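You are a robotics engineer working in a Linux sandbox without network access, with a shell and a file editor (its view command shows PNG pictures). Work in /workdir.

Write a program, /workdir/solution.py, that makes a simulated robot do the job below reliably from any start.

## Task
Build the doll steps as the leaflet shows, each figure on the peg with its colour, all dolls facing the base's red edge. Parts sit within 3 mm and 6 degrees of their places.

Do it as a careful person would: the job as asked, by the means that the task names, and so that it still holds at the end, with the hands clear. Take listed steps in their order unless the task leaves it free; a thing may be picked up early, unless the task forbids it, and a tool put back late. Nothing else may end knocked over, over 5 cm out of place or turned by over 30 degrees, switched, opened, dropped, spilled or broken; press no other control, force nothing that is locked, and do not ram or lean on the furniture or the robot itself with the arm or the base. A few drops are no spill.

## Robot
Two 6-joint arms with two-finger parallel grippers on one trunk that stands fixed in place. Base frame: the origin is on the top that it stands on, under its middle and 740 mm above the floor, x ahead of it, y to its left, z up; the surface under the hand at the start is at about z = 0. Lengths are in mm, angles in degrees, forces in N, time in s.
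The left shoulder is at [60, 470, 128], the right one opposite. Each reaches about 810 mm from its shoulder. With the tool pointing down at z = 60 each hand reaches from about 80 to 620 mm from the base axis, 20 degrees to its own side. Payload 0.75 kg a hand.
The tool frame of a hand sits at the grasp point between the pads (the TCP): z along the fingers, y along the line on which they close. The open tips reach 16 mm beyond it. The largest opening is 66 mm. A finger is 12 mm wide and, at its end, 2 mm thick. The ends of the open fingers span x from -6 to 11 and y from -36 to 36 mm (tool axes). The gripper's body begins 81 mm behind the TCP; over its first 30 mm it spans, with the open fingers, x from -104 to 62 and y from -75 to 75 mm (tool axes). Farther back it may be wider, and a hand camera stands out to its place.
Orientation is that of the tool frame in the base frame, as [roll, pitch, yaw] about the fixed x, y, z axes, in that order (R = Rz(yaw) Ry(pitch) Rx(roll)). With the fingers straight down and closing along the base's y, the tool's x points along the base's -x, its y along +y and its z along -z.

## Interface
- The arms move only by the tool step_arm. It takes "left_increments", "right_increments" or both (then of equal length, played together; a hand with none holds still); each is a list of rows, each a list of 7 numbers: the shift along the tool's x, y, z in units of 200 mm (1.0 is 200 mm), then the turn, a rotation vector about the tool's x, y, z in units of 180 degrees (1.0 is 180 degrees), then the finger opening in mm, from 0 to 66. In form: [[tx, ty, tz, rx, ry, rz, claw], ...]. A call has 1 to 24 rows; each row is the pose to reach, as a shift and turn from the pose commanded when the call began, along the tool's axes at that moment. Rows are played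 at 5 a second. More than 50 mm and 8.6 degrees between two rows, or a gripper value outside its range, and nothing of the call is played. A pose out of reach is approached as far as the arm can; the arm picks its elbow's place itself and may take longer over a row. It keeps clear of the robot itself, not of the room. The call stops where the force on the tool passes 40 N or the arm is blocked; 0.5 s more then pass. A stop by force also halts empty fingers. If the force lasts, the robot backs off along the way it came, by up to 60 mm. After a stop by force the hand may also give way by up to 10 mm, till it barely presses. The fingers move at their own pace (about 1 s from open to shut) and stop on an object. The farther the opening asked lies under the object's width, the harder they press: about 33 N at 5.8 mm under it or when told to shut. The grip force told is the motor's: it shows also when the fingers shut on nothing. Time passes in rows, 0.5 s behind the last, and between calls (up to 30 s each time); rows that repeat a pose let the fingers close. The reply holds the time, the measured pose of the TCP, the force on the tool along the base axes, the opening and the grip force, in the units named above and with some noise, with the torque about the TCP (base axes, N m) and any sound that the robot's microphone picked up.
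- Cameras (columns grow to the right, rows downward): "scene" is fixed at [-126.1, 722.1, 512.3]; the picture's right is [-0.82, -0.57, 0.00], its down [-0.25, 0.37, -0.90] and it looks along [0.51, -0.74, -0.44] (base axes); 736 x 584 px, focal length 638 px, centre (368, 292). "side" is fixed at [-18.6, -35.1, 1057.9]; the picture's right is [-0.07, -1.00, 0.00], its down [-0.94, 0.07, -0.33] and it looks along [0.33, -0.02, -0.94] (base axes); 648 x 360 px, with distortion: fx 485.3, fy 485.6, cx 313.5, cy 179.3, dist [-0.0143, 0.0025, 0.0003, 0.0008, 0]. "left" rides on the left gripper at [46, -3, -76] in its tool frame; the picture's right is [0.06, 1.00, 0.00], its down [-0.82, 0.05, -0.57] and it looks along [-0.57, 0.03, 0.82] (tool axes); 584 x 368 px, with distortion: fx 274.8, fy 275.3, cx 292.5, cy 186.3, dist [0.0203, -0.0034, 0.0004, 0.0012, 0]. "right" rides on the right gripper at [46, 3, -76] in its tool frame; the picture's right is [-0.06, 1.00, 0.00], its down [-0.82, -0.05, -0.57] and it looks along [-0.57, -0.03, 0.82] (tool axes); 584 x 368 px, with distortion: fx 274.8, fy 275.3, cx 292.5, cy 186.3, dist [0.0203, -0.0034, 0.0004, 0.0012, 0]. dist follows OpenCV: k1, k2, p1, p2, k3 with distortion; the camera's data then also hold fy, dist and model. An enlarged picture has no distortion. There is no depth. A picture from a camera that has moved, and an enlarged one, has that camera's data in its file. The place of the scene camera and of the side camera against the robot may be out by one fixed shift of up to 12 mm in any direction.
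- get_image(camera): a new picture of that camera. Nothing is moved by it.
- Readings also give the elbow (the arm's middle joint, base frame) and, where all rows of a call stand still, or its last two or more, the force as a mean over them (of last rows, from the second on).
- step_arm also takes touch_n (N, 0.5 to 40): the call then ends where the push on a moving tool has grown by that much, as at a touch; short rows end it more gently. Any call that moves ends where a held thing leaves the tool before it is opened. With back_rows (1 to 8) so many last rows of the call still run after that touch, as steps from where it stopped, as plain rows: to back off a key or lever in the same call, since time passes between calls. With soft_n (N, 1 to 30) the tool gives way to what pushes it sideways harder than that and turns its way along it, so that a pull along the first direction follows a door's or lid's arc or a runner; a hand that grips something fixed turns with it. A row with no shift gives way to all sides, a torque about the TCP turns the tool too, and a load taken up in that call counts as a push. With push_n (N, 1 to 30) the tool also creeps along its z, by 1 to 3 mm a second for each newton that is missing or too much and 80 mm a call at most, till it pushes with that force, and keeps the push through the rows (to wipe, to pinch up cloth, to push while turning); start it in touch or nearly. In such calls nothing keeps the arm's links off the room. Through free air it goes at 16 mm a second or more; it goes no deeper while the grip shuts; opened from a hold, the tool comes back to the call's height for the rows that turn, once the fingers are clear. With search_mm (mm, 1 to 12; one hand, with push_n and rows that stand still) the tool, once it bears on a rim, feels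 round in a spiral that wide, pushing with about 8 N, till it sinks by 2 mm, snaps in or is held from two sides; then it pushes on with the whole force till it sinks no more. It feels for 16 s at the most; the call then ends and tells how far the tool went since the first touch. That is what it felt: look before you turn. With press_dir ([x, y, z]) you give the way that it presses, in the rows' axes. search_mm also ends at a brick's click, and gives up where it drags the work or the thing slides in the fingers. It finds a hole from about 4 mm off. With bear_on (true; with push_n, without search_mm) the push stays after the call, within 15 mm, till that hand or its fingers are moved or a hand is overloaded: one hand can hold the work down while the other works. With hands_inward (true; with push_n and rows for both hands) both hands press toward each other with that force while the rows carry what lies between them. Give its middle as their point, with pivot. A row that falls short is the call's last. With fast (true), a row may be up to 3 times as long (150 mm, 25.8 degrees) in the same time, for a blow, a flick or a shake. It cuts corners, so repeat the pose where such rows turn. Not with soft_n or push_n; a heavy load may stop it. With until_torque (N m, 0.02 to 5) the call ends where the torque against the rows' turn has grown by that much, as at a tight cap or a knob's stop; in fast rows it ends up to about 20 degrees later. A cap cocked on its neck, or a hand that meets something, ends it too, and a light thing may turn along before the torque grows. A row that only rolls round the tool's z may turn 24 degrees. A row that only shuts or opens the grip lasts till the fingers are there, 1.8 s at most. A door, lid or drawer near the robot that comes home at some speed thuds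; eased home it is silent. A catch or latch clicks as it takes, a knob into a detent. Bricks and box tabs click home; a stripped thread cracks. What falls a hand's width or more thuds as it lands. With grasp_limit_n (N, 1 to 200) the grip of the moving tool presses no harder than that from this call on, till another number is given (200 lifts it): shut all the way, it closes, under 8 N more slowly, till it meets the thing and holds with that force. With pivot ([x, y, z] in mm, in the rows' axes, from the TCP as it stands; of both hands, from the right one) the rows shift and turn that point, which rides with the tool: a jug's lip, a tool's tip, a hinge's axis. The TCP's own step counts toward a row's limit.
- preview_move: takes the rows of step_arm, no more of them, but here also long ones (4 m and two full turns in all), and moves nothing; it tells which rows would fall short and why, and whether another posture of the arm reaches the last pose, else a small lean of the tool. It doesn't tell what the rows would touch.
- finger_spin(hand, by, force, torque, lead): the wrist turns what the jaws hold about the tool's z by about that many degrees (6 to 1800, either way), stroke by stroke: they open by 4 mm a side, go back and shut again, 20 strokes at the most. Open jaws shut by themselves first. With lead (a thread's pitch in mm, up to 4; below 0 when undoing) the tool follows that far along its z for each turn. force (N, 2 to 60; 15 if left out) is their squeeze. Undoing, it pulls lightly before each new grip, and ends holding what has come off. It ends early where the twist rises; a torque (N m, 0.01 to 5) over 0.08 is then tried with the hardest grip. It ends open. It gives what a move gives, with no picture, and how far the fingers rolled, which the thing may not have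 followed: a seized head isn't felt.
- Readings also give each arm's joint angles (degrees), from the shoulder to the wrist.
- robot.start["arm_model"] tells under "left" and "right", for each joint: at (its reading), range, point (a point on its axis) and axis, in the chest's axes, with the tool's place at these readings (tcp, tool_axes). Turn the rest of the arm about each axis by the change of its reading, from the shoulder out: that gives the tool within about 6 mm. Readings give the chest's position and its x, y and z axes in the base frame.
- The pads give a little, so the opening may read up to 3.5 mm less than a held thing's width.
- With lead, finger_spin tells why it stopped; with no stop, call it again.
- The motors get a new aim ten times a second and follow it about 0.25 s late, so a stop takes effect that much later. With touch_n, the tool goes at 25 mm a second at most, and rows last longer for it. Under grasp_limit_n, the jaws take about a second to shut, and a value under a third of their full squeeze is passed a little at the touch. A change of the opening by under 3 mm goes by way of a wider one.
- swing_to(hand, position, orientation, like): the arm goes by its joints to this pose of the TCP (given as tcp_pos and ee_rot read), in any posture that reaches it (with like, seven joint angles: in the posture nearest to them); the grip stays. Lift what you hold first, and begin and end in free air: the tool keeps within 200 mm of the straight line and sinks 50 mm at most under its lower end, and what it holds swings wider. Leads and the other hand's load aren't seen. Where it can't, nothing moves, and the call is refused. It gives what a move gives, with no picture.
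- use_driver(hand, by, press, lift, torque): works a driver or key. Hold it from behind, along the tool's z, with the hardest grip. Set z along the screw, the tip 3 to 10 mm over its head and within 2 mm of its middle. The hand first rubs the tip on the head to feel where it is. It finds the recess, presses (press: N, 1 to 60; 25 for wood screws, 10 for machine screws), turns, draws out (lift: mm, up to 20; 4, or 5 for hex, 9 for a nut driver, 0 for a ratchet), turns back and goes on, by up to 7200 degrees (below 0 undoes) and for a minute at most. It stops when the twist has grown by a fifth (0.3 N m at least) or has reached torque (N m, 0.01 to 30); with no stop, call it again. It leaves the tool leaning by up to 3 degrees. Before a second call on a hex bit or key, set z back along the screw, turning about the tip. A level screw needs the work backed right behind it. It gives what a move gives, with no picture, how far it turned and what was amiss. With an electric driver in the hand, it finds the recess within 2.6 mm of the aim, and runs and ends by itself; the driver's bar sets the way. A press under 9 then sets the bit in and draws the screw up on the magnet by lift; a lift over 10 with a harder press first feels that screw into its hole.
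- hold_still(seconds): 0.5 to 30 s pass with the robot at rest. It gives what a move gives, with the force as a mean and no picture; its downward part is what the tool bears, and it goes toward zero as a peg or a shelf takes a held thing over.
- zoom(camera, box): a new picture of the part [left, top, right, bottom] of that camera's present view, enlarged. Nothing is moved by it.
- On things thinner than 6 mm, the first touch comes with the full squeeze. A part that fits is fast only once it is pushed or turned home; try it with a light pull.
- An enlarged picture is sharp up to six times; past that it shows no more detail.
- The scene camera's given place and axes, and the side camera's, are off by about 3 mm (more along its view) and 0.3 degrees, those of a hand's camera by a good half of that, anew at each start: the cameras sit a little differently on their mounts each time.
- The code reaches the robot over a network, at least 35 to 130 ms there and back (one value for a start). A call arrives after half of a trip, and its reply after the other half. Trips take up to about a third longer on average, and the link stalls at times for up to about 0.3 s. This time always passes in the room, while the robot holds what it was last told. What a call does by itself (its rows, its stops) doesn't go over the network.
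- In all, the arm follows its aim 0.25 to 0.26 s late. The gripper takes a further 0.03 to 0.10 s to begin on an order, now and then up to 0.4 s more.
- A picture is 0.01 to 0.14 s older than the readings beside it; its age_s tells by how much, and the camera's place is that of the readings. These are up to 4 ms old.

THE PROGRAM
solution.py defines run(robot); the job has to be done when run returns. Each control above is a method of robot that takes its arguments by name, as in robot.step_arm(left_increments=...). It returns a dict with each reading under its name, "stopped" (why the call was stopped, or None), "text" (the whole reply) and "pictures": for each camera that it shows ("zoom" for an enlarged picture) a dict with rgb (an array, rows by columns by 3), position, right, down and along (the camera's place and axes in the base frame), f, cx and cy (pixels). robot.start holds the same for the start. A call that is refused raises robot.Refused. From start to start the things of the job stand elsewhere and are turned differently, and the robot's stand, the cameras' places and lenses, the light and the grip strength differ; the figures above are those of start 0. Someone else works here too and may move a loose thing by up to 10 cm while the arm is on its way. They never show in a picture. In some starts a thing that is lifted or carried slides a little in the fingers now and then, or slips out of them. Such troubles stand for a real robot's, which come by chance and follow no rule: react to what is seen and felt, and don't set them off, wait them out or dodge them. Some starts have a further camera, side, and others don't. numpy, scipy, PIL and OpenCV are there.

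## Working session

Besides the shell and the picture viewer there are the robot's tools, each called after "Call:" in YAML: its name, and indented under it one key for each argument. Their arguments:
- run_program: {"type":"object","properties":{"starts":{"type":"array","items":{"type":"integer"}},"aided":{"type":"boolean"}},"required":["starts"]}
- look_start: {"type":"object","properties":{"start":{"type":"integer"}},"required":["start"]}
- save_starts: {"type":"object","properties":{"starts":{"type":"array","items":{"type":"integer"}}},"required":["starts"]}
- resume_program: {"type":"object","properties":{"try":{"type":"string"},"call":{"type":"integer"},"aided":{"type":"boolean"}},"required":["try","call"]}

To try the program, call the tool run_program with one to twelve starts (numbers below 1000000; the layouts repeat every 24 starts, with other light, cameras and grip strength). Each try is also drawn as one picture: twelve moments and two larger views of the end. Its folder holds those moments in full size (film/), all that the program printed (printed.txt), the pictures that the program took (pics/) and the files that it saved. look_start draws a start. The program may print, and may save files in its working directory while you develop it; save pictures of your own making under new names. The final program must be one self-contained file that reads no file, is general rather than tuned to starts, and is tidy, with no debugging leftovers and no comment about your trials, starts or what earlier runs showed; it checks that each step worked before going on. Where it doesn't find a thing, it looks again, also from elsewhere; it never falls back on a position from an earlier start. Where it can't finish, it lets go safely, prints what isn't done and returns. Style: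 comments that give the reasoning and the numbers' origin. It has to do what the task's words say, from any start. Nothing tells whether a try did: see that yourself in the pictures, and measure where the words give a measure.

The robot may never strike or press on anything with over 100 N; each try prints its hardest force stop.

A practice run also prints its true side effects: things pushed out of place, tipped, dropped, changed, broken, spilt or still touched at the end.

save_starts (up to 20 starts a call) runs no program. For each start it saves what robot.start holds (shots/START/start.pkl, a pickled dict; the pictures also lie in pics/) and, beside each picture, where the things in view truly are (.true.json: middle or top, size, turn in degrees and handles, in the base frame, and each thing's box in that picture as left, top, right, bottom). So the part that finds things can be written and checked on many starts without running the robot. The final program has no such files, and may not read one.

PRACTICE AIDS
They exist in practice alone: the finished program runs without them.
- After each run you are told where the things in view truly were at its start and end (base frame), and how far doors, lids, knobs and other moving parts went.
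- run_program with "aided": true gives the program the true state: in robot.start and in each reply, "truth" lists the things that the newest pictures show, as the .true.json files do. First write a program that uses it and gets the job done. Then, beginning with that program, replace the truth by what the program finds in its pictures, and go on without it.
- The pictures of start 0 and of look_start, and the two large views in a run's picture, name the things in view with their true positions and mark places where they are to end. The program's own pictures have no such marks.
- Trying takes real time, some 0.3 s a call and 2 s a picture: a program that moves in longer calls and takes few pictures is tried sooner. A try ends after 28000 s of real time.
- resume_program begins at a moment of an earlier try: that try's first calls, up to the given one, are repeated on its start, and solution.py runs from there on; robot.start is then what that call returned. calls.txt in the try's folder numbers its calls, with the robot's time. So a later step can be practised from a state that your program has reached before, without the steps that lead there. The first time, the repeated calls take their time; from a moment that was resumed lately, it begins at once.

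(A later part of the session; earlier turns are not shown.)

View /workdir/runs/033_start120/film.png

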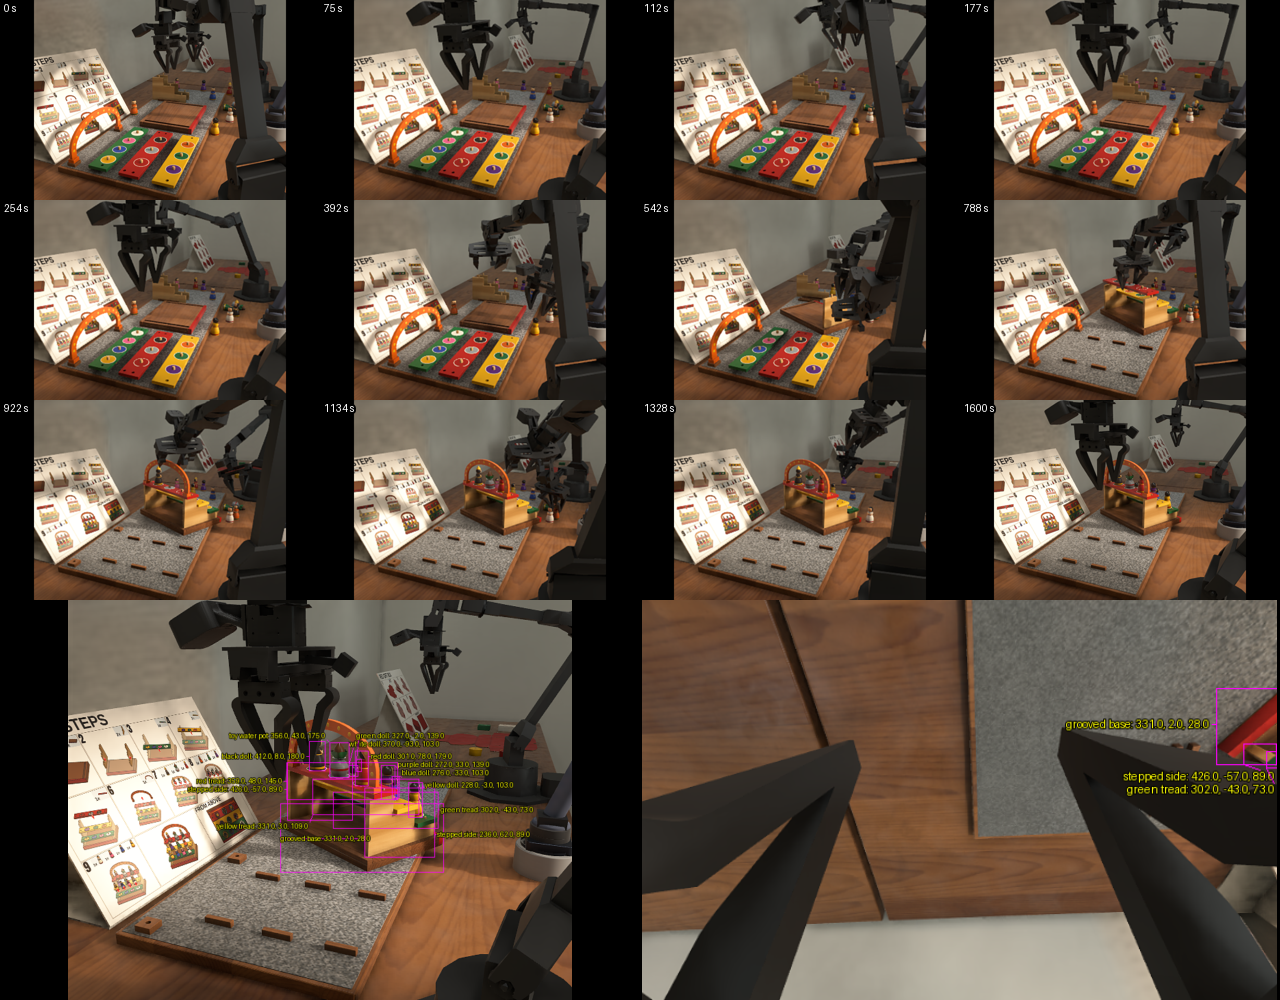

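```bash
cd /workdir && diff solution.py runs/033_start120/solution.py && echo identical; python3 -c "
from PIL import Image
print(Image.open('runs/033_start120/film.png').size)"; for s in 120 124 127; do echo == $s; cat runs/033_start$s/printed.txt; done; head -5 runs/033_start120/calls.txt
```

```text
identical
(1280, 1000)
== 120
Trying again, as the pot is not where it was.
Trying again, as the black doll is not where it was.
Trying again, as the black doll is not where it was.
Trying again, as the black doll is not where it was.
Trying again, as the black doll is not where it was.
Trying again, as the black doll is not where it was.
Trying again, as the black doll is not where it was.
The doll steps are built.
== 124
Trying again, as there is no place to put the orange doll down.
While putting it aside: there is no place to put the orange doll down.
Trying again, as the first side is not where it was.
The doll steps are built.
== 127
Trying again, as no hand reaches the pot.
Trying again, as the pot is not where it was.
Trying again, as no hand reaches the pot.
Trying again, as no hand reaches the pot.
Trying again, as no hand reaches the pot.
Trying again, as the blue doll is not where it was.
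The doll steps are built.
1 0.8 s swing_to
2 1.6 s swing_to
3 1.7 s preview_move
4 4.3 s step_arm
5 4.4 s preview_move
```

```bash
cd /workdir && python3 - <<'E'
from PIL import Image, ImageDraw
W=Image.new('RGB',(4*400,3*400))
for k,s in enumerate(range(120,132)):
    im=Image.open(f'runs/033_start{s}/film.png').convert('RGB')
    c=im.crop((1080,420,1220,560)).resize((400,400),Image.LANCZOS)
    ImageDraw.Draw(c).text((5,5),str(s),fill='yellow')
    W.paste(c,(k%4*400,k//4*400))
W.save('view/ends_033.png')
E
```

```text
(no output)
```

View /workdir/view/ends_033.png

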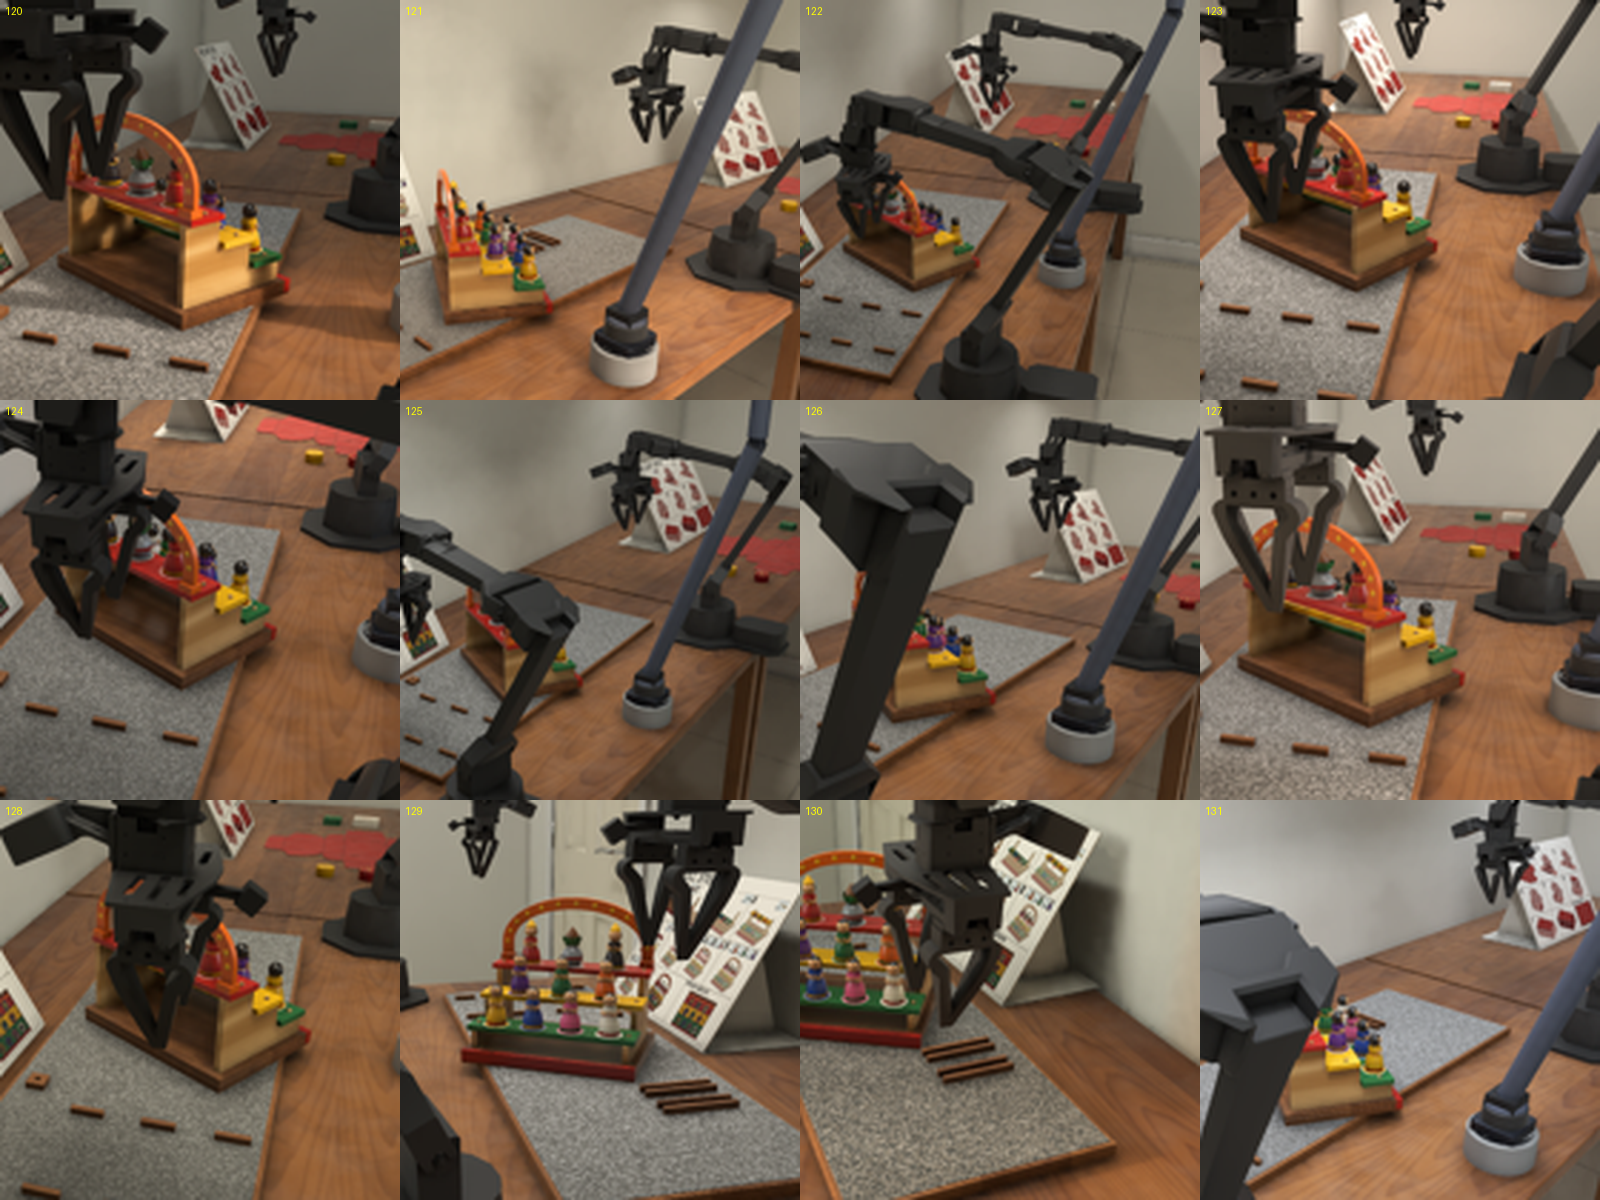

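```bash
cd /workdir && cp solution.py /workdir/tools/clean_033.py && cat tools/build.py && cat tools/tr.py && ls tools src && python3 tools/build.py dev && df -h /workdir | tail -1
```

```text
"build.py [dev]: joins src/*.py into solution.py"
import sys,glob,re,ast
dev='dev' in sys.argv
DOC=open('/workdir/src/_doc.txt').read()
out=[]
for f in sorted(glob.glob('/workdir/src/[a-z]_*.py')):
    s=open(f).read()
    s=re.sub(r'^from [a-z]_\w+ import \*\n','',s,flags=re.M)
    if not dev:
        drop=set()
        for n in ast.walk(ast.parse(s)):
            if isinstance(n,ast.Expr) and 'TRACE' in (getattr(n.value,'id',None),getattr(getattr(n.value,'func',None),'id',None)):
                drop|=set(range(n.lineno-1,n.end_lineno))
        s=''.join(l for i,l in enumerate(s.splitlines(True)) if i not in drop and not l.startswith('import sys; TRACE'))
    out.append(s.strip('\n')+'\n')
s='\n\n'.join(out)
if dev: s="import sys\nsys.path[:0]=['/workdir/tools','/workdir/src']\nimport dev\n"+s+"\nrun=dev.wrap_run(run)\n"
else:
    s=DOC+s
    assert 'TRACE' not in s
compile(s,'solution.py','exec')
open('/workdir/solution.py','w').write(s)
print(len(s.splitlines()),'lines; long:',sum(len(l)>120 for l in s.splitlines()))
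"tr.py run from to [skip tags]: a compact trace"
import sys,re
r=sys.argv[1];r=r.replace('_','_start') if 'start' not in r else r
a,b=int(sys.argv[2]),int(sys.argv[3]);skip=set(sys.argv[4:])
only=[s[1:] for s in skip if s[0]=='+']
for l in open(f'/workdir/runs/{r}/trace.txt'):
    w=l.split()
    if not w[0].isdigit(): continue
    if a<=int(w[0])<=b and (w[1] in only if only else w[1] not in skip):
        l=re.sub(r'np\.float64\((.{1,4})[^)]*\)',r'\1',l);l=re.sub(r'\[ +','[',l);l=re.sub(r' +',' ',l)
        l=l.replace('_tread','T').replace('_doll','D').replace('first_side','S1').replace('second_side','S2').replace('/0.','/.')
        print(l.strip()[:200])
src:
__pycache__
_doc.txt
a_math.py
b_shape.py
c_arm.py
d_sight.py
e_parts.py
f_eyes.py
f_find.py
g_bench.py
i_hands.py
j_search.py
k_plan.py
l_job.py

tools:
__pycache__
am.py
am2.py
am3.py
am4.py
am5.py
am6.py
ba.py
bp.py
build.py
cal.py
cal2.py
cf.py
clean_033.py
col2.py
col3.py
colours.py
cover.py
d1.py
d2.py
dev.py
dry.py
dry2.py
dry3.py
dry4.py
e1.py
e2.py
e3.py
e4.py
ex.py
ex1.py
ex2.py
exp_drop.py
exp_drop2.py
fa0.py
fa1.py
fa2.py
fa3.py
fakerobot.py
fb.py
fb0.py
fb1.py
fb2.py
fb3.py
fb4.py
fb5.py
feas.py
ff.py
ff2.py
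g1.py
g2.py
g3.py
g4.py
g5.py
g6.py
g7.py
ins.py
kin.py
lag.py
lag2.py
lag3.py
lag4.py
lb0.py
lb1.py
lb2.py
leaf.py
leaf2.py
lf1.py
lf2.py
lie.py
lp.py
ly1.py
ly2.py
ly3.py
ly4.py
mont.py
mt0.py
mt1.py
ortho.py
p2.sh
p24.sh
pg1.py
pg2.py
pg3.py
pmodel.py
replay.py
rk1.py
rk2.py
rk3.py
rt.py
show.py
sm.py
sub.py
sv.py
sv2.py
sv3.py
t1.py
t2.py
t3.py
t4.py
tf.py
tr.py
truths.py
truths2.py
ts.py
ts2.py
ts3.py
ts4.py
ts5.py
ts6.py
ts7.py
util.py
wb1.py
wb2.py
wb3.py
wr1.py
xp.py
2582 lines; long: 2
/dev/vda        252G  3.9G   78G   5% /
```

Call:
run_program:
  starts: [120,124,127,132,133,134,135,136,137,138,139,143]

```text
start 120: the program ran to its end; ended at 1769 s after 1678 calls; force stops 0; side effects: none; picture: runs/034_start120/film.png
truly, at the start (base frame, mm): grooved base middle [342.0, 3.0, 28.0], turned -91.0 degrees; stepped side middle [433.0, -183.0, 78.0], turned -91.0 degrees; stepped side middle [432.0, -238.0, 78.0], turned -91.0 degrees; green tread middle [411.0, 298.0, 35.0], turned -91.0 degrees; yellow doll middle [185.0, 59.0, 30.0], turned 30.0 degrees; blue doll middle [248.0, -283.0, 48.0], turned -171.0 degrees; pink doll middle [464.0, -418.0, 48.0], turned -118.0 degrees; white doll middle [148.0, -77.0, 30.0], turned 142.0 degrees; yellow tread middle [243.0, 299.0, 35.0], turned -91.0 degrees; purple doll middle [318.0, -422.0, 48.0], turned -26.0 degrees; green doll middle [157.0, -197.0, 12.0], turned 64.0 degrees; orange doll middle [509.0, 26.0, 48.0], turned -141.0 degrees; red tread middle [327.0, 298.0, 35.0], turned -91.0 degrees; red doll middle [187.0, -462.0, 35.0], turned -176.0 degrees; toy water pot middle [124.0, -231.0, 13.0], turned -96.0 degrees; black doll middle [130.0, -149.0, 35.0],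 turned 120.0 degrees
truly, at the end (base frame, mm): grooved base middle [330.0, 2.0, 28.0], turned -32.0 degrees; stepped side middle [236.0, 62.0, 89.0], turned -32.0 degrees; stepped side middle [426.0, -58.0, 89.0], turned -32.0 degrees; green tread middle [303.0, -43.0, 73.0], turned -32.0 degrees; yellow doll middle [229.0, -3.0, 103.0], turned -33.0 degrees; blue doll middle [276.0, -33.0, 103.0], turned -33.0 degrees; pink doll middle [324.0, -63.0, 103.0], turned -33.0 degrees; white doll middle [371.0, -93.0, 103.0], turned -33.0 degrees; yellow tread middle [331.0, 3.0, 109.0], turned -32.0 degrees; purple doll middle [272.0, 33.0, 139.0], turned -33.0 degrees; green doll middle [327.0, -2.0, 139.0], turned -32.0 degrees; orange doll middle [384.0, -37.0, 139.0], turned -33.0 degrees; red tread middle [359.0, 48.0, 145.0], turned -32.0 degrees; red doll middle [301.0, 78.0, 179.0], turned -33.0 degrees; toy water pot middle [356.0, 42.0, 175.0], turned 178.0 degrees; black doll middle [412.0, 7.0, 180.0], turned -33.0 degrees
Trying again, as the black doll is not where it was.
Trying again, as the black doll is not where it was.
Trying again, as the black doll is not where it was.
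Trying again, as the black doll is not where it was.
Trying again, as the black doll is not where it was.
Trying again, as the black doll is not where it was.
Trying again, as there is no place to put the green doll down.
While putting it aside: there is no place to put the green doll down.
The doll steps are built.
cpu 397 s, real 3208 s

start 124: the program ran to its end; ended at 1423 s after 1594 calls; force stops 0; side effects: none; picture: runs/034_start124/film.png
truly, at the start (base frame, mm): grooved base middle [329.0, 48.0, 28.0], turned -90.0 degrees; stepped side middle [421.0, -137.0, 78.0], turned -90.0 degrees; stepped side middle [421.0, -192.0, 78.0], turned -90.0 degrees; green tread middle [395.0, 343.0, 35.0], turned -90.0 degrees; yellow doll middle [147.0, -8.0, 30.0], turned -164.0 degrees; blue doll middle [492.0, -94.0, 48.0], turned 75.0 degrees; pink doll middle [539.0, -253.0, 30.0], turned 34.0 degrees; white doll middle [133.0, 35.0, 12.0], turned -107.0 degrees; yellow tread middle [227.0, 343.0, 35.0], turned -90.0 degrees; purple doll middle [169.0, -99.0, 30.0], turned -85.0 degrees; green doll middle [382.0, -323.0, 48.0], turned 145.0 degrees; orange doll middle [127.0, 111.0, 12.0], turned -89.0 degrees; red tread middle [311.0, 343.0, 35.0], turned -90.0 degrees; red doll middle [477.0, 32.0, 53.0], turned -104.0 degrees; toy water pot middle [145.0, -257.0, 30.0], turned -15.0 degrees; black doll middle [210.0, -411.0, 35.0], turned -12.0 degrees
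truly, at the end (base frame, mm): grooved base middle [313.0, 38.0, 28.0], turned -32.0 degrees; stepped side middle [219.0, 99.0, 89.0], turned -32.0 degrees; stepped side middle [408.0, -21.0, 89.0], turned -32.0 degrees; green tread middle [285.0, -6.0, 73.0], turned -32.0 degrees; yellow doll middle [211.0, 34.0, 103.0], turned -33.0 degrees; blue doll middle [258.0, 4.0, 103.0], turned -33.0 degrees; pink doll middle [305.0, -26.0, 103.0], turned -33.0 degrees; white doll middle [353.0, -56.0, 103.0], turned -34.0 degrees; yellow tread middle [314.0, 39.0, 109.0], turned -32.0 degrees; purple doll middle [255.0, 68.0, 139.0], turned -33.0 degrees; green doll middle [311.0, 34.0, 139.0], turned -32.0 degrees; orange doll middle [367.0, -2.0, 139.0], turned -33.0 degrees; red tread middle [343.0, 85.0, 145.0], turned -32.0 degrees; red doll middle [283.0, 115.0, 180.0], turned -32.0 degrees; toy water pot middle [339.0, 80.0, 175.0], turned -11.0 degrees; black doll middle [395.0, 44.0, 180.0], turned -33.0 degrees
Trying again, as the black doll is not where it was.
The doll steps are built.
cpu 295 s, real 2702 s

start 127: the program ran to its end; ended at 1182 s after 1328 calls; force stops 0; side effects: none; picture: runs/034_start127/film.png
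truly, at the start (base frame, mm): grooved base middle [329.0, -2.0, 28.0], turned -90.0 degrees; stepped side middle [421.0, -187.0, 78.0], turned -90.0 degrees; stepped side middle [421.0, -242.0, 78.0], turned -90.0 degrees; green tread middle [395.0, 293.0, 35.0], turned -90.0 degrees; yellow doll middle [389.0, -382.0, 48.0], turned 134.0 degrees; blue doll middle [356.0, -459.0, 30.0], turned 40.0 degrees; pink doll middle [131.0, -316.0, 30.0], turned -32.0 degrees; white doll middle [203.0, 68.0, 48.0], turned -68.0 degrees; yellow tread middle [227.0, 293.0, 35.0], turned -90.0 degrees; purple doll middle [467.0, -57.0, 48.0], turned -171.0 degrees; green doll middle [127.0, -139.0, 30.0], turned 171.0 degrees; orange doll middle [160.0, -198.0, 30.0], turned -44.0 degrees; red tread middle [311.0, 293.0, 35.0], turned -90.0 degrees; red doll middle [263.0, -504.0, 11.0], turned 153.0 degrees; toy water pot middle [203.0, -451.0, 30.0], turned -125.0 degrees; black doll middle [533.0, -290.0, 35.0], turned -160.0 degrees
truly, at the end (base frame, mm): grooved base middle [318.0, 0.0, 28.0], turned -34.0 degrees; stepped side middle [225.0, 62.0, 89.0], turned -34.0 degrees; stepped side middle [412.0, -62.0, 89.0], turned -33.0 degrees; green tread middle [289.0, -45.0, 73.0], turned -34.0 degrees; yellow doll middle [215.0, -3.0, 103.0], turned -34.0 degrees; blue doll middle [263.0, -34.0, 103.0], turned -34.0 degrees; pink doll middle [309.0, -65.0, 103.0], turned -33.0 degrees; white doll middle [355.0, -96.0, 103.0], turned -34.0 degrees; yellow tread middle [318.0, 1.0, 109.0], turned -34.0 degrees; purple doll middle [260.0, 33.0, 139.0], turned -34.0 degrees; green doll middle [315.0, -4.0, 139.0], turned -33.0 degrees; orange doll middle [370.0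, -40.0, 139.0], turned -35.0 degrees; red tread middle [348.0, 45.0, 145.0], turned -33.0 degrees; red doll middle [290.0, 76.0, 179.0], turned -34.0 degrees; toy water pot middle [345.0, 40.0, 175.0], turned -139.0 degrees; black doll middle [400.0, 3.0, 180.0], turned -34.0 degrees
Trying again, as no hand reaches the pot.
Trying again, as no hand reaches the pot.
Trying again, as no hand reaches the pot.
Trying again, as no hand reaches the pot.
The doll steps are built.
cpu 239 s, real 2358 s

start 132: the program ran to its end; ended at 1160 s after 1265 calls; force stops 0; side effects: none; picture: runs/034_start132/film.png
truly, at the start (base frame, mm): grooved base middle [270.0, -20.0, 28.0], turned 90.0 degrees; stepped side middle [416.0, -201.0, 78.0], turned -89.0 degrees; stepped side middle [416.0, -256.0, 78.0], turned -89.0 degrees; green tread middle [383.0, 278.0, 35.0], turned -89.0 degrees; yellow doll middle [404.0, -111.0, 48.0], turned 149.0 degrees; blue doll middle [475.0, -138.0, 48.0], turned 132.0 degrees; pink doll middle [203.0, -444.0, 48.0], turned 121.0 degrees; white doll middle [303.0, -337.0, 48.0], turned 179.0 degrees; yellow tread middle [215.0, 276.0, 35.0], turned -89.0 degrees; purple doll middle [571.0, -346.0, 12.0], turned 87.0 degrees; green doll middle [353.0, -445.0, 48.0], turned -12.0 degrees; orange doll middle [455.0, -386.0, 48.0], turned 105.0 degrees; red tread middle [299.0, 277.0, 35.0], turned -89.0 degrees; red doll middle [547.0, -107.0, 35.0], turned -76.0 degrees; toy water pot middle [527.0, -303.0, 30.0], turned -88.0 degrees; black doll middle [435.0, -56.0, 53.0], turned 162.0 degrees
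truly, at the end (base frame, mm): grooved base middle [306.0, -9.0, 28.0], turned -32.0 degrees; stepped side middle [211.0, 50.0, 89.0], turned -32.0 degrees; stepped side middle [402.0, -68.0, 89.0], turned -32.0 degrees; green tread middle [279.0, -55.0, 73.0], turned -31.0 degrees; yellow doll middle [204.0, -16.0, 103.0], turned -31.0 degrees; blue doll middle [252.0, -45.0, 103.0], turned -32.0 degrees; pink doll middle [300.0, -74.0, 103.0], turned -31.0 degrees; white doll middle [347.0, -104.0, 103.0], turned -32.0 degrees; yellow tread middle [307.0, -8.0, 109.0], turned -32.0 degrees; purple doll middle [247.0, 21.0, 139.0], turned -31.0 degrees; green doll middle [304.0, -13.0, 139.0], turned -32.0 degrees; orange doll middle [360.0, -48.0, 139.0], turned -31.0 degrees; red tread middle [335.0, 37.0, 145.0], turned -31.0 degrees; red doll middle [276.0, 66.0, 179.0], turned -32.0 degrees; toy water pot middle [333.0, 32.0, 175.0], turned -7.0 degrees; black doll middle [388.0, -3.0, 180.0], turned -31.0 degrees
The doll steps are built.
cpu 252 s, real 2359 s

start 133: the program ran to its end; ended at 1184 s after 1234 calls; force stops 0; side effects: none; picture: runs/034_start133/film.png
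truly, at the start (base frame, mm): grooved base middle [347.0, -62.0, 28.0], turned 89.0 degrees; stepped side middle [421.0, -237.0, 78.0], turned -90.0 degrees; stepped side middle [421.0, -292.0, 78.0], turned -90.0 degrees; green tread middle [395.0, 243.0, 35.0], turned -90.0 degrees; yellow doll middle [546.0, -273.0, 30.0], turned -64.0 degrees; blue doll middle [330.0, -552.0, 12.0], turned 163.0 degrees; pink doll middle [478.0, -413.0, 48.0], turned -160.0 degrees; white doll middle [163.0, -281.0, 30.0], turned 14.0 degrees; yellow tread middle [227.0, 243.0, 35.0], turned -90.0 degrees; purple doll middle [278.0, -518.0, 30.0], turned 86.0 degrees; green doll middle [219.0, -387.0, 48.0], turned 130.0 degrees; orange doll middle [366.0, -389.0, 48.0], turned -158.0 degrees; red tread middle [311.0, 243.0, 35.0], turned -90.0 degrees; red doll middle [191.0, -138.0, 53.0], turned 24.0 degrees; toy water pot middle [156.0, -78.0, 30.0], turned -147.0 degrees; black doll middle [148.0, -350.0, 35.0], turned 32.0 degrees
truly, at the end (base frame, mm): grooved base middle [315.0, -39.0, 28.0], turned -30.0 degrees; stepped side middle [219.0, 19.0, 89.0], turned -30.0 degrees; stepped side middle [412.0, -95.0, 89.0], turned -30.0 degrees; green tread middle [288.0, -84.0, 73.0], turned -30.0 degrees; yellow doll middle [213.0, -46.0, 103.0], turned -31.0 degrees; blue doll middle [262.0, -75.0, 103.0], turned -30.0 degrees; pink doll middle [310.0, -103.0, 103.0], turned -30.0 degrees; white doll middle [358.0, -132.0, 103.0], turned -30.0 degrees; yellow tread middle [315.0, -38.0, 109.0], turned -31.0 degrees; purple doll middle [255.0, -9.0, 139.0], turned -31.0 degrees; green doll middle [312.0, -43.0, 139.0], turned -31.0 degrees; orange doll middle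 [369.0, -76.0, 139.0], turned -30.0 degrees; red tread middle [343.0, 8.0, 145.0], turned -30.0 degrees; red doll middle [283.0, 36.0, 180.0], turned -31.0 degrees; toy water pot middle [340.0, 3.0, 175.0], turned -131.0 degrees; black doll middle [397.0, -30.0, 180.0], turned -33.0 degrees
Trying again, as the left arm stopped in row 7 (left hand): the held thing left the tool; the commanded pose is now the measured one.
Trying again, as the right arm stopped in row 1 (right hand): the held thing left the tool; the commanded pose is now the measured one.
The doll steps are built.
cpu 243 s, real 2405 s

start 134: the program ran to its end; ended at 1114 s after 1204 calls; force stops 0; side effects: none; picture: runs/034_start134/film.png
truly, at the start (base frame, mm): grooved base middle [329.0, -2.0, 28.0], turned -90.0 degrees; stepped side middle [421.0, -187.0, 78.0], turned -90.0 degrees; stepped side middle [421.0, -242.0, 78.0], turned -90.0 degrees; green tread middle [395.0, 293.0, 35.0], turned -90.0 degrees; yellow doll middle [233.0, -438.0, 25.0], turned -172.0 degrees; blue doll middle [330.0, -453.0, 30.0], turned -103.0 degrees; pink doll middle [530.0, -286.0, 30.0], turned 74.0 degrees; white doll middle [145.0, -142.0, 30.0], turned -10.0 degrees; yellow tread middle [227.0, 293.0, 35.0], turned -90.0 degrees; purple doll middle [153.0, -10.0, 30.0], turned -69.0 degrees; green doll middle [431.0, -418.0, 48.0], turned -86.0 degrees; orange doll middle [135.0, -317.0, 30.0], turned -146.0 degrees; red tread middle [311.0, 293.0, 35.0], turned -90.0 degrees; red doll middle [553.0, -68.0, 35.0], turned -139.0 degrees; toy water pot middle [164.0, -88.0, 30.0], turned 29.0 degrees; black doll middle [249.0, -269.0, 53.0], turned 126.0 degrees
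truly, at the end (base frame, mm): grooved base middle [317.0, 2.0, 28.0], turned -31.0 degrees; stepped side middle [221.0, 61.0, 89.0], turned -31.0 degrees; stepped side middle [413.0, -55.0, 89.0], turned -31.0 degrees; green tread middle [289.0, -43.0, 73.0], turned -31.0 degrees; yellow doll middle [214.0, -4.0, 103.0], turned -31.0 degrees; blue doll middle [262.0, -33.0, 103.0], turned -31.0 degrees; pink doll middle [310.0, -62.0, 103.0], turned -30.0 degrees; white doll middle [358.0, -91.0, 103.0], turned -32.0 degrees; yellow tread middle [317.0, 3.0, 109.0], turned -31.0 degrees; purple doll middle [258.0, 32.0, 139.0], turned -32.0 degrees; green doll middle [314.0, -2.0, 139.0], turned -31.0 degrees; orange doll middle [371.0, -36.0, 139.0], turned -31.0 degrees; red tread middle [345.0, 49.0, 145.0], turned -31.0 degrees; red doll middle [286.0, 78.0, 179.0], turned -32.0 degrees; toy water pot middle [342.0, 43.0, 175.0], turned -89.0 degrees; black doll middle [398.0, 9.0, 180.0], turned -32.0 degrees
The doll steps are built.
cpu 225 s, real 2272 s

start 135: the program ran to its end; ended at 1101 s after 1282 calls; force stops 0; side effects: none; picture: runs/034_start135/film.png
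truly, at the start (base frame, mm): grooved base middle [329.0, -2.0, 28.0], turned -90.0 degrees; stepped side middle [421.0, -187.0, 78.0], turned -90.0 degrees; stepped side middle [421.0, -242.0, 78.0], turned -90.0 degrees; green tread middle [395.0, 293.0, 35.0], turned -90.0 degrees; yellow doll middle [405.0, -485.0, 12.0], turned -163.0 degrees; blue doll middle [531.0, -110.0, 30.0], turned 83.0 degrees; pink doll middle [272.0, -308.0, 48.0], turned 21.0 degrees; white doll middle [476.0, -115.0, 48.0], turned -18.0 degrees; yellow tread middle [227.0, 293.0, 35.0], turned -90.0 degrees; purple doll middle [371.0, -381.0, 48.0], turned -36.0 degrees; green doll middle [462.0, -305.0, 48.0], turned -60.0 degrees; orange doll middle [471.0, -43.0, 48.0], turned 119.0 degrees; red tread middle [311.0, 293.0, 35.0], turned -90.0 degrees; red doll middle [196.0, -81.0, 53.0], turned -121.0 degrees; toy water pot middle [150.0, -140.0, 30.0], turned -122.0 degrees; black doll middle [495.0, -385.0, 53.0], turned 51.0 degrees
truly, at the end (base frame, mm): grooved base middle [319.0, 2.0, 28.0], turned -33.0 degrees; stepped side middle [225.0, 62.0, 89.0], turned -33.0 degrees; stepped side middle [414.0, -58.0, 89.0], turned -33.0 degrees; green tread middle [291.0, -43.0, 73.0], turned -33.0 degrees; yellow doll middle [217.0, -2.0, 103.0], turned -31.0 degrees; blue doll middle [264.0, -33.0, 103.0], turned -33.0 degrees; pink doll middle [311.0, -63.0, 103.0], turned -33.0 degrees; white doll middle [358.0, -93.0, 103.0], turned -32.0 degrees; yellow tread middle [319.0, 3.0, 109.0], turned -33.0 degrees; purple doll middle [261.0, 34.0, 139.0], turned -34.0 degrees; green doll middle [316.0, -3.0, 139.0], turned -33.0 degrees; orange doll middle [372.0,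 -37.0, 139.0], turned -33.0 degrees; red tread middle [348.0, 48.0, 145.0], turned -32.0 degrees; red doll middle [289.0, 77.0, 179.0], turned -33.0 degrees; toy water pot middle [346.0, 43.0, 175.0], turned 7.0 degrees; black doll middle [401.0, 8.0, 180.0], turned -32.0 degrees
The doll steps are built.
cpu 224 s, real 2278 s

start 136: the program ran to its end; ended at 1411 s after 1434 calls; force stops 0; side effects: none; picture: runs/034_start136/film.png
truly, at the start (base frame, mm): grooved base middle [342.0, -19.0, 28.0], turned -92.0 degrees; stepped side middle [429.0, -206.0, 78.0], turned -92.0 degrees; stepped side middle [428.0, -261.0, 78.0], turned -92.0 degrees; green tread middle [416.0, 274.0, 35.0], turned -92.0 degrees; yellow doll middle [162.0, -168.0, 30.0], turned -4.0 degrees; blue doll middle [366.0, -301.0, 48.0], turned -136.0 degrees; pink doll middle [560.0, -331.0, 12.0], turned -58.0 degrees; white doll middle [482.0, -77.0, 48.0], turned 156.0 degrees; yellow tread middle [248.0, 279.0, 35.0], turned -92.0 degrees; purple doll middle [228.0, -177.0, 48.0], turned 105.0 degrees; green doll middle [131.0, -330.0, 30.0], turned -38.0 degrees; orange doll middle [166.0, 64.0, 30.0], turned 174.0 degrees; red tread middle [332.0, 277.0, 35.0], turned -92.0 degrees; red doll middle [226.0, -257.0, 53.0], turned -160.0 degrees; toy water pot middle [168.0, -355.0, 13.0], turned 147.0 degrees; black doll middle [306.0, -430.0, 53.0], turned -8.0 degrees
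truly, at the end (base frame, mm): grooved base middle [327.0, -1.0, 28.0], turned -32.0 degrees; stepped side middle [233.0, 60.0, 89.0], turned -32.0 degrees; stepped side middle [422.0, -60.0, 89.0], turned -32.0 degrees; green tread middle [299.0, -45.0, 73.0], turned -32.0 degrees; yellow doll middle [225.0, -5.0, 103.0], turned -32.0 degrees; blue doll middle [272.0, -35.0, 103.0], turned -32.0 degrees; pink doll middle [320.0, -65.0, 103.0], turned -33.0 degrees; white doll middle [366.0, -95.0, 103.0], turned -33.0 degrees; yellow tread middle [328.0, 1.0, 109.0], turned -32.0 degrees; purple doll middle [269.0, 31.0, 139.0], turned -32.0 degrees; green doll middle [325.0, -4.0, 139.0], turned -33.0 degrees; orange doll middle [380.0, -39.0, 139.0], turned -34.0 degrees; red tread middle [357.0, 46.0, 145.0], turned -32.0 degrees; red doll middle [298.0, 76.0, 180.0], turned -32.0 degrees; toy water pot middle [353.0, 41.0, 175.0], turned 169.0 degrees; black doll middle [409.0, 6.0, 180.0], turned -32.0 degrees
Trying again, as the purple doll is not where it was.
The doll steps are built.
cpu 267 s, real 2706 s

start 137: the program ran to its end; ended at 1136 s after 1230 calls; force stops 0; side effects: none; picture: runs/034_start137/film.png
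truly, at the start (base frame, mm): grooved base middle [335.0, 40.0, 28.0], turned -90.0 degrees; stepped side middle [428.0, -144.0, 78.0], turned -90.0 degrees; stepped side middle [429.0, -199.0, 78.0], turned -90.0 degrees; green tread middle [399.0, 336.0, 35.0], turned -90.0 degrees; yellow doll middle [513.0, 54.0, 48.0], turned 10.0 degrees; blue doll middle [360.0, -443.0, 12.0], turned -171.0 degrees; pink doll middle [480.0, -322.0, 48.0], turned -106.0 degrees; white doll middle [162.0, 47.0, 30.0], turned 137.0 degrees; yellow tread middle [231.0, 335.0, 35.0], turned -90.0 degrees; purple doll middle [472.0, -253.0, 48.0], turned 38.0 degrees; green doll middle [161.0, -190.0, 30.0], turned 116.0 degrees; orange doll middle [321.0, -413.0, 30.0], turned 136.0 degrees; red tread middle [315.0, 335.0, 35.0], turned -90.0 degrees; red doll middle [156.0, -439.0, 51.0], turned 106.0 degrees; toy water pot middle [201.0, -15.0, 48.0], turned 136.0 degrees; black doll middle [354.0, -299.0, 53.0], turned -140.0 degrees
truly, at the end (base frame, mm): grooved base middle [320.0, 33.0, 28.0], turned -33.0 degrees; stepped side middle [226.0, 95.0, 89.0], turned -33.0 degrees; stepped side middle [414.0, -28.0, 89.0], turned -33.0 degrees; green tread middle [290.0, -11.0, 73.0], turned -33.0 degrees; yellow doll middle [217.0, 30.0, 103.0], turned -33.0 degrees; blue doll middle [264.0, 0.0, 103.0], turned -34.0 degrees; pink doll middle [311.0, -31.0, 103.0], turned -34.0 degrees; white doll middle [358.0, -61.0, 103.0], turned -33.0 degrees; yellow tread middle [320.0, 34.0, 109.0], turned -33.0 degrees; purple doll middle [262.0, 64.0, 139.0], turned -33.0 degrees; green doll middle [317.0, 29.0, 139.0], turned -34.0 degrees; orange doll middle [373.0, -7.0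, 139.0], turned -32.0 degrees; red tread middle [350.0, 79.0, 145.0], turned -33.0 degrees; red doll middle [291.0, 110.0, 180.0], turned -33.0 degrees; toy water pot middle [346.0, 75.0, 175.0], turned 71.0 degrees; black doll middle [402.0, 38.0, 180.0], turned -32.0 degrees
Trying again, as no hand reaches the red doll.
The doll steps are built.
cpu 232 s, real 2388 s

start 138: the program ran to its end; ended at 1147 s after 1232 calls; force stops 0; side effects: none; picture: runs/034_start138/film.png
truly, at the start (base frame, mm): grooved base middle [320.0, -11.0, 28.0], turned 180.0 degrees; stepped side middle [438.0, -207.0, 78.0], turned -90.0 degrees; stepped side middle [438.0, -262.0, 78.0], turned -90.0 degrees; green tread middle [414.0, 273.0, 35.0], turned -90.0 degrees; yellow doll middle [216.0, -468.0, 12.0], turned -100.0 degrees; blue doll middle [298.0, -180.0, 48.0], turned 1.0 degrees; pink doll middle [230.0, -266.0, 48.0], turned 13.0 degrees; white doll middle [254.0, -326.0, 48.0], turned -125.0 degrees; yellow tread middle [246.0, 274.0, 35.0], turned -90.0 degrees; purple doll middle [249.0, -206.0, 48.0], turned 20.0 degrees; green doll middle [151.0, -167.0, 30.0], turned 165.0 degrees; orange doll middle [283.0, -520.0, 30.0], turned -130.0 degrees; red tread middle [330.0, 274.0, 35.0], turned -90.0 degrees; red doll middle [314.0, -254.0, 53.0], turned 140.0 degrees; toy water pot middle [363.0, -158.0, 48.0], turned 21.0 degrees; black doll middle [324.0, -311.0, 53.0], turned 4.0 degrees
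truly, at the end (base frame, mm): grooved base middle [327.0, -6.0, 28.0], turned -30.0 degrees; stepped side middle [231.0, 52.0, 89.0], turned -31.0 degrees; stepped side middle [424.0, -62.0, 89.0], turned -30.0 degrees; green tread middle [300.0, -51.0, 73.0], turned -30.0 degrees; yellow doll middle [225.0, -14.0, 103.0], turned -31.0 degrees; blue doll middle [273.0, -42.0, 103.0], turned -31.0 degrees; pink doll middle [321.0, -70.0, 103.0], turned -30.0 degrees; white doll middle [370.0, -99.0, 103.0], turned -30.0 degrees; yellow tread middle [327.0, -5.0, 109.0], turned -30.0 degrees; purple doll middle [267.0, 24.0, 139.0], turned -31.0 degrees; green doll middle [324.0, -9.0, 139.0], turned -31.0 degrees; orange doll middle [381.0, -43.0, 139.0], turned -31.0 degrees; red tread middle [355.0, 41.0, 145.0], turned -30.0 degrees; red doll middle [295.0, 69.0, 180.0], turned -31.0 degrees; toy water pot middle [352.0, 36.0, 175.0], turned 41.0 degrees; black doll middle [409.0, 2.0, 180.0], turned -31.0 degrees
The doll steps are built.
cpu 238 s, real 2364 s

start 139: the program ran to its end; ended at 1138 s after 1282 calls; force stops 0; side effects: none; picture: runs/034_start139/film.png
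truly, at the start (base frame, mm): grooved base middle [257.0, 20.0, 28.0], turned -16.0 degrees; stepped side middle [421.0, -187.0, 78.0], turned -90.0 degrees; stepped side middle [421.0, -242.0, 78.0], turned -90.0 degrees; green tread middle [395.0, 293.0, 35.0], turned -90.0 degrees; yellow doll middle [298.0, -383.0, 48.0], turned 32.0 degrees; blue doll middle [473.0, -325.0, 48.0], turned -40.0 degrees; pink doll middle [538.0, -255.0, 30.0], turned 23.0 degrees; white doll middle [217.0, -200.0, 48.0], turned -148.0 degrees; yellow tread middle [227.0, 293.0, 35.0], turned -90.0 degrees; purple doll middle [145.0, -325.0, 30.0], turned 85.0 degrees; green doll middle [301.0, -187.0, 48.0], turned 73.0 degrees; orange doll middle [383.0, -388.0, 48.0], turned -127.0 degrees; red tread middle [311.0, 293.0, 35.0], turned -90.0 degrees; red doll middle [156.0, -252.0, 35.0], turned 59.0 degrees; toy water pot middle [410.0, -142.0, 48.0], turned -178.0 degrees; black doll middle [161.0, -150.0, 35.0], turned -131.0 degrees
truly, at the end (base frame, mm): grooved base middle [319.0, 5.0, 28.0], turned -28.0 degrees; stepped side middle [220.0, 58.0, 89.0], turned -28.0 degrees; stepped side middle [418.0, -48.0, 89.0], turned -28.0 degrees; green tread middle [293.0, -42.0, 73.0], turned -28.0 degrees; yellow doll middle [216.0, -7.0, 103.0], turned -27.0 degrees; blue doll middle [266.0, -34.0, 103.0], turned -28.0 degrees; pink doll middle [315.0, -60.0, 103.0], turned -27.0 degrees; white doll middle [365.0, -86.0, 103.0], turned -27.0 degrees; yellow tread middle [320.0, 5.0, 109.0], turned -28.0 degrees; purple doll middle [259.0, 32.0, 139.0], turned -28.0 degrees; green doll middle [317.0, 0.0, 139.0], turned -27.0 degrees; orange doll middle [375.0,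 -31.0, 139.0], turned -29.0 degrees; red tread middle [344.0, 53.0, 145.0], turned -28.0 degrees; red doll middle [283.0, 78.0, 179.0], turned -28.0 degrees; toy water pot middle [341.0, 47.0, 175.0], turned -159.0 degrees; black doll middle [399.0, 16.0, 180.0], turned -29.0 degrees
Trying again, as the black doll is not where it was.
The doll steps are built.
cpu 241 s, real 2352 s

start 143: the program ran to its end; ended at 1326 s after 1328 calls; force stops 0; side effects: none; picture: runs/034_start143/film.png
truly, at the start (base frame, mm): grooved base middle [255.0, 33.0, 28.0], turned -164.0 degrees; stepped side middle [426.0, -180.0, 78.0], turned -89.0 degrees; stepped side middle [427.0, -235.0, 78.0], turned -89.0 degrees; green tread middle [392.0, 299.0, 35.0], turned -89.0 degrees; yellow doll middle [180.0, -360.0, 30.0], turned 104.0 degrees; blue doll middle [222.0, -308.0, 48.0], turned 62.0 degrees; pink doll middle [131.0, -134.0, 30.0], turned -151.0 degrees; white doll middle [575.0, -271.0, 12.0], turned -103.0 degrees; yellow tread middle [224.0, 296.0, 35.0], turned -89.0 degrees; purple doll middle [530.0, -90.0, 30.0], turned 114.0 degrees; green doll middle [225.0, -466.0, 30.0], turned 17.0 degrees; orange doll middle [283.0, -147.0, 48.0], turned 78.0 degrees; red tread middle [308.0, 298.0, 35.0], turned -89.0 degrees; red doll middle [462.0, -36.0, 53.0], turned 8.0 degrees; toy water pot middle [443.0, -371.0, 48.0], turned -159.0 degrees; black doll middle [389.0, -282.0, 53.0], turned 53.0 degrees
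truly, at the end (base frame, mm): grooved base middle [319.0, 3.0, 28.0], turned -32.0 degrees; stepped side middle [224.0, 62.0, 89.0], turned -31.0 degrees; stepped side middle [414.0, -55.0, 89.0], turned -32.0 degrees; green tread middle [291.0, -43.0, 73.0], turned -32.0 degrees; yellow doll middle [216.0, -3.0, 103.0], turned -33.0 degrees; blue doll middle [264.0, -33.0, 103.0], turned -32.0 degrees; pink doll middle [312.0, -62.0, 103.0], turned -33.0 degrees; white doll middle [360.0, -91.0, 103.0], turned -32.0 degrees; yellow tread middle [319.0, 4.0, 109.0], turned -31.0 degrees; purple doll middle [260.0, 33.0, 139.0], turned -32.0 degrees; green doll middle [316.0, -1.0, 139.0], turned -32.0 degrees; orange doll middle [372.0, -36.0, 139.0], turned -33.0 degrees; red tread middle [347.0, 49.0, 145.0], turned -31.0 degrees; red doll middle [288.0, 78.0, 179.0], turned -32.0 degrees; toy water pot middle [344.0, 43.0, 175.0], turned -119.0 degrees; black doll middle [400.0, 9.0, 180.0], turned -31.0 degrees
The doll steps are built.
cpu 250 s, real 2569 s
```

```bash
cd /workdir/tools && python3 tr.py 034_120 0 2000 +TROUBLE; python3 tr.py 034_120 0 2000 +found +take +aside +noway | cut -c1-150 | head -70
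```

```text
476 TROUBLE black doll the black doll is not where it was
617 TROUBLE black doll the black doll is not where it was
754 TROUBLE black doll the black doll is not where it was
802 TROUBLE black doll the black doll is not where it was
833 TROUBLE black doll the black doll is not where it was
878 TROUBLE black doll the black doll is not where it was
91 found base [338.05 -0.93 28. ] 4.09 0.88 [337.54 6.58 28. ] 0.00
158 found pink doll [464.38 -413. 47.9 ] 1.91 0.65 [466.76 -413.1 47.9 ] 0.00
177 found blue doll [244.86 -279.87 47.9 ] 1.79 0.70 [247.19 -280.91 47.9 ] 0.00
197 found red doll [187.41 -460.47 34.5 ] 1.65 0.71 [189.07 -462.62 34.5 ] 0.00
214 found white doll [141.69 -232.18 23.09] 1.72 0.39 [135.84 -223.74 24.33] 68.21
228 found pot [135.51 -230.69 25.71] 0.94 0.32 [122.42 -229.41 15.94] 106.97
249 found green doll [152.75 -199.29 15.56] 1.68 0.50 [154.9 -198.22 15.51] 89.15
275 found yellow doll [176.49 58.37 29.9 ] 1.56 0.65 [178.12 59.51 29.9 ] 0.00
299 found orange doll [503.51 30.41 47.9 ] 1.23 0.61 [505.04 31.69 47.9 ] 0.00
315 found purple doll [322.39 -419.54 47.9 ] 1.04 0.58 [320.63 -419.08 47.9 ] 0.00
335 found black doll [449.44 -194.59 33.3 ] 0.87 0.14 [449.2 -195.29 32.83] 98.75
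369 take red doll right [-7.12 0. 54.62 179.01 -0. 18.82] 5.20
390 aside red doll [385. -520. 0.] -98.75 1.00
440 found black doll [410.05 -195.95 33.3 ] 0.71 0.17 [408.68 -196.3 33.08] 96.70
454 found black doll [420.03 -195.22 35.31] 0.66 0.17 [408.64 -196.29 33.18] 96.91
468 found black doll [418.97 -196.72 32.57] 0.90 0.18 [461.61 -198.25 38.55] 80.77
503 found black doll [490.04 -197.87 29.19] 0.59 0.19 [428.4 -199.98 34.55] 100.75
512 found black doll [491.15 -198.8 29.19] 0.54 0.17 [489.99 -199.89 28.48] 99.54
522 found black doll [482.9 -200.24 29.19] 0.59 0.16 [439.53 -204.1 29.34] 98.49
605 found black doll [452.45 -198.03 31.19] 0.95 0.23 [408.7 -197.2 31.45] 98.11
639 found black doll [473.81 -200.29 32.75] 0.47 0.19 [416.18 -190.74 56.48] 96.58
650 found black doll [458.89 -204.56 30.32] 0.47 0.20 [477.12 -203.72 28.87] 97.39
663 found black doll [445.45 -202.94 29.19] 0.75 0.22 [411.43 -196.57 29.51] 94.39
744 found black doll [459.58 -196.92 40.34] 1.10 0.21 [445.03 -197.28 32.74] 100.01
777 found black doll [441.21 -200.91 32.76] 0.65 0.17 [407.97 -194.09 33.29] 96.80
787 found black doll [424.85 -197.54 34.04] 0.70 0.21 [409.72 -193.68 30.26] 97.63
796 found black doll [472.29 -199.04 29.19] 1.06 0.16 [444.7 -200.74 29.92] 97.45
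827 found black doll [471.37 -200.06 29.19] 0.88 0.16 [453.36 -196.47 40.7 ] 76.80
855 found black doll [428.4 -196.04 32.57] 0.73 0.17 [410.49 -193.53 45.21] 67.31
862 found black doll [430.04 -196.44 31.54] 0.72 0.14 [430.28 -197.64 31.62] 88.80
872 found black doll [481.4 -197.71 29.19] 1.05 0.12 [463.4 -199.27 29.42] 100.00
896 take yellow doll right [0. 0. 50. -113.44 113.44 25.15] 0.00
918 aside yellow doll [355. -325. 18.] -63.82 1.00
943 take orange doll left [0. 0. 50. -113.44 113.44 25.15] 0.00
969 aside orange doll [130. -115. 0.] 108.85 1.00
1062 take first side right [0. 15. 55. -115.23 115.23 22.4 ] 0.00
1155 take second side right [0. 15. 55. -115.23 115.23 22.4 ] 0.00
1284 found black doll [417.58 -117.44 52.5 ] 0.41 0.18 [415.67 -108.23 36.24] 97.01
1294 found black doll [429.88 -98.9 56.04] 0.32 0.21 [415.92 -119.37 40.98] 97.59
1308 found black doll [449.85 -68.11 31.31] 0.05 0
1385 found black doll [130.19 -151.03 34.5 ] 1.17 0.63 [128.61 -149.35 34.5 ] 0.00
1402 take green tread left [0. 0. 13. -1.23 159.86 6.98] 0.50
1496 take yellow tread left [0. 0. 11. 0. 160. 0.] 0.00
1565 take red tread left [0. 0. 11. 0. 160. 0.] 0.00
1631 take arch left [0. 0. 94. 0. 158. 0.] 0.00
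1728 take black doll right [0. 0. 50. -171.16 22.53 37.95] 1.25
1756 aside black doll [265. -190. 18.] -36.21 1.00
1785 take black doll right [0. 0. 50. -113.44 113.44 25.15] 0.00
1892 found pot [145.62 -222.64 16.48] 0.58 0.57 [123.9 -230.65 14.22] 103.13
1914 found white doll [145.4 -75.62 29.9 ] 1.05 0.66 [146.22 -75.93 29.9 ] 0.00
1924 take white doll right [0. 0. 50. -113.44 113.44 25.15] 0.00
1944 aside white doll [265. -190. 18.] -36.21 1.00
1979 found pot [136.52 -213.86 16.11] 0.79 0.70 [123.91 -230.48 14.6 ] 102.93
1987 take pot right [-0. -10.88 13.93 -50.54 -50.54 -79.33] 7.65
```

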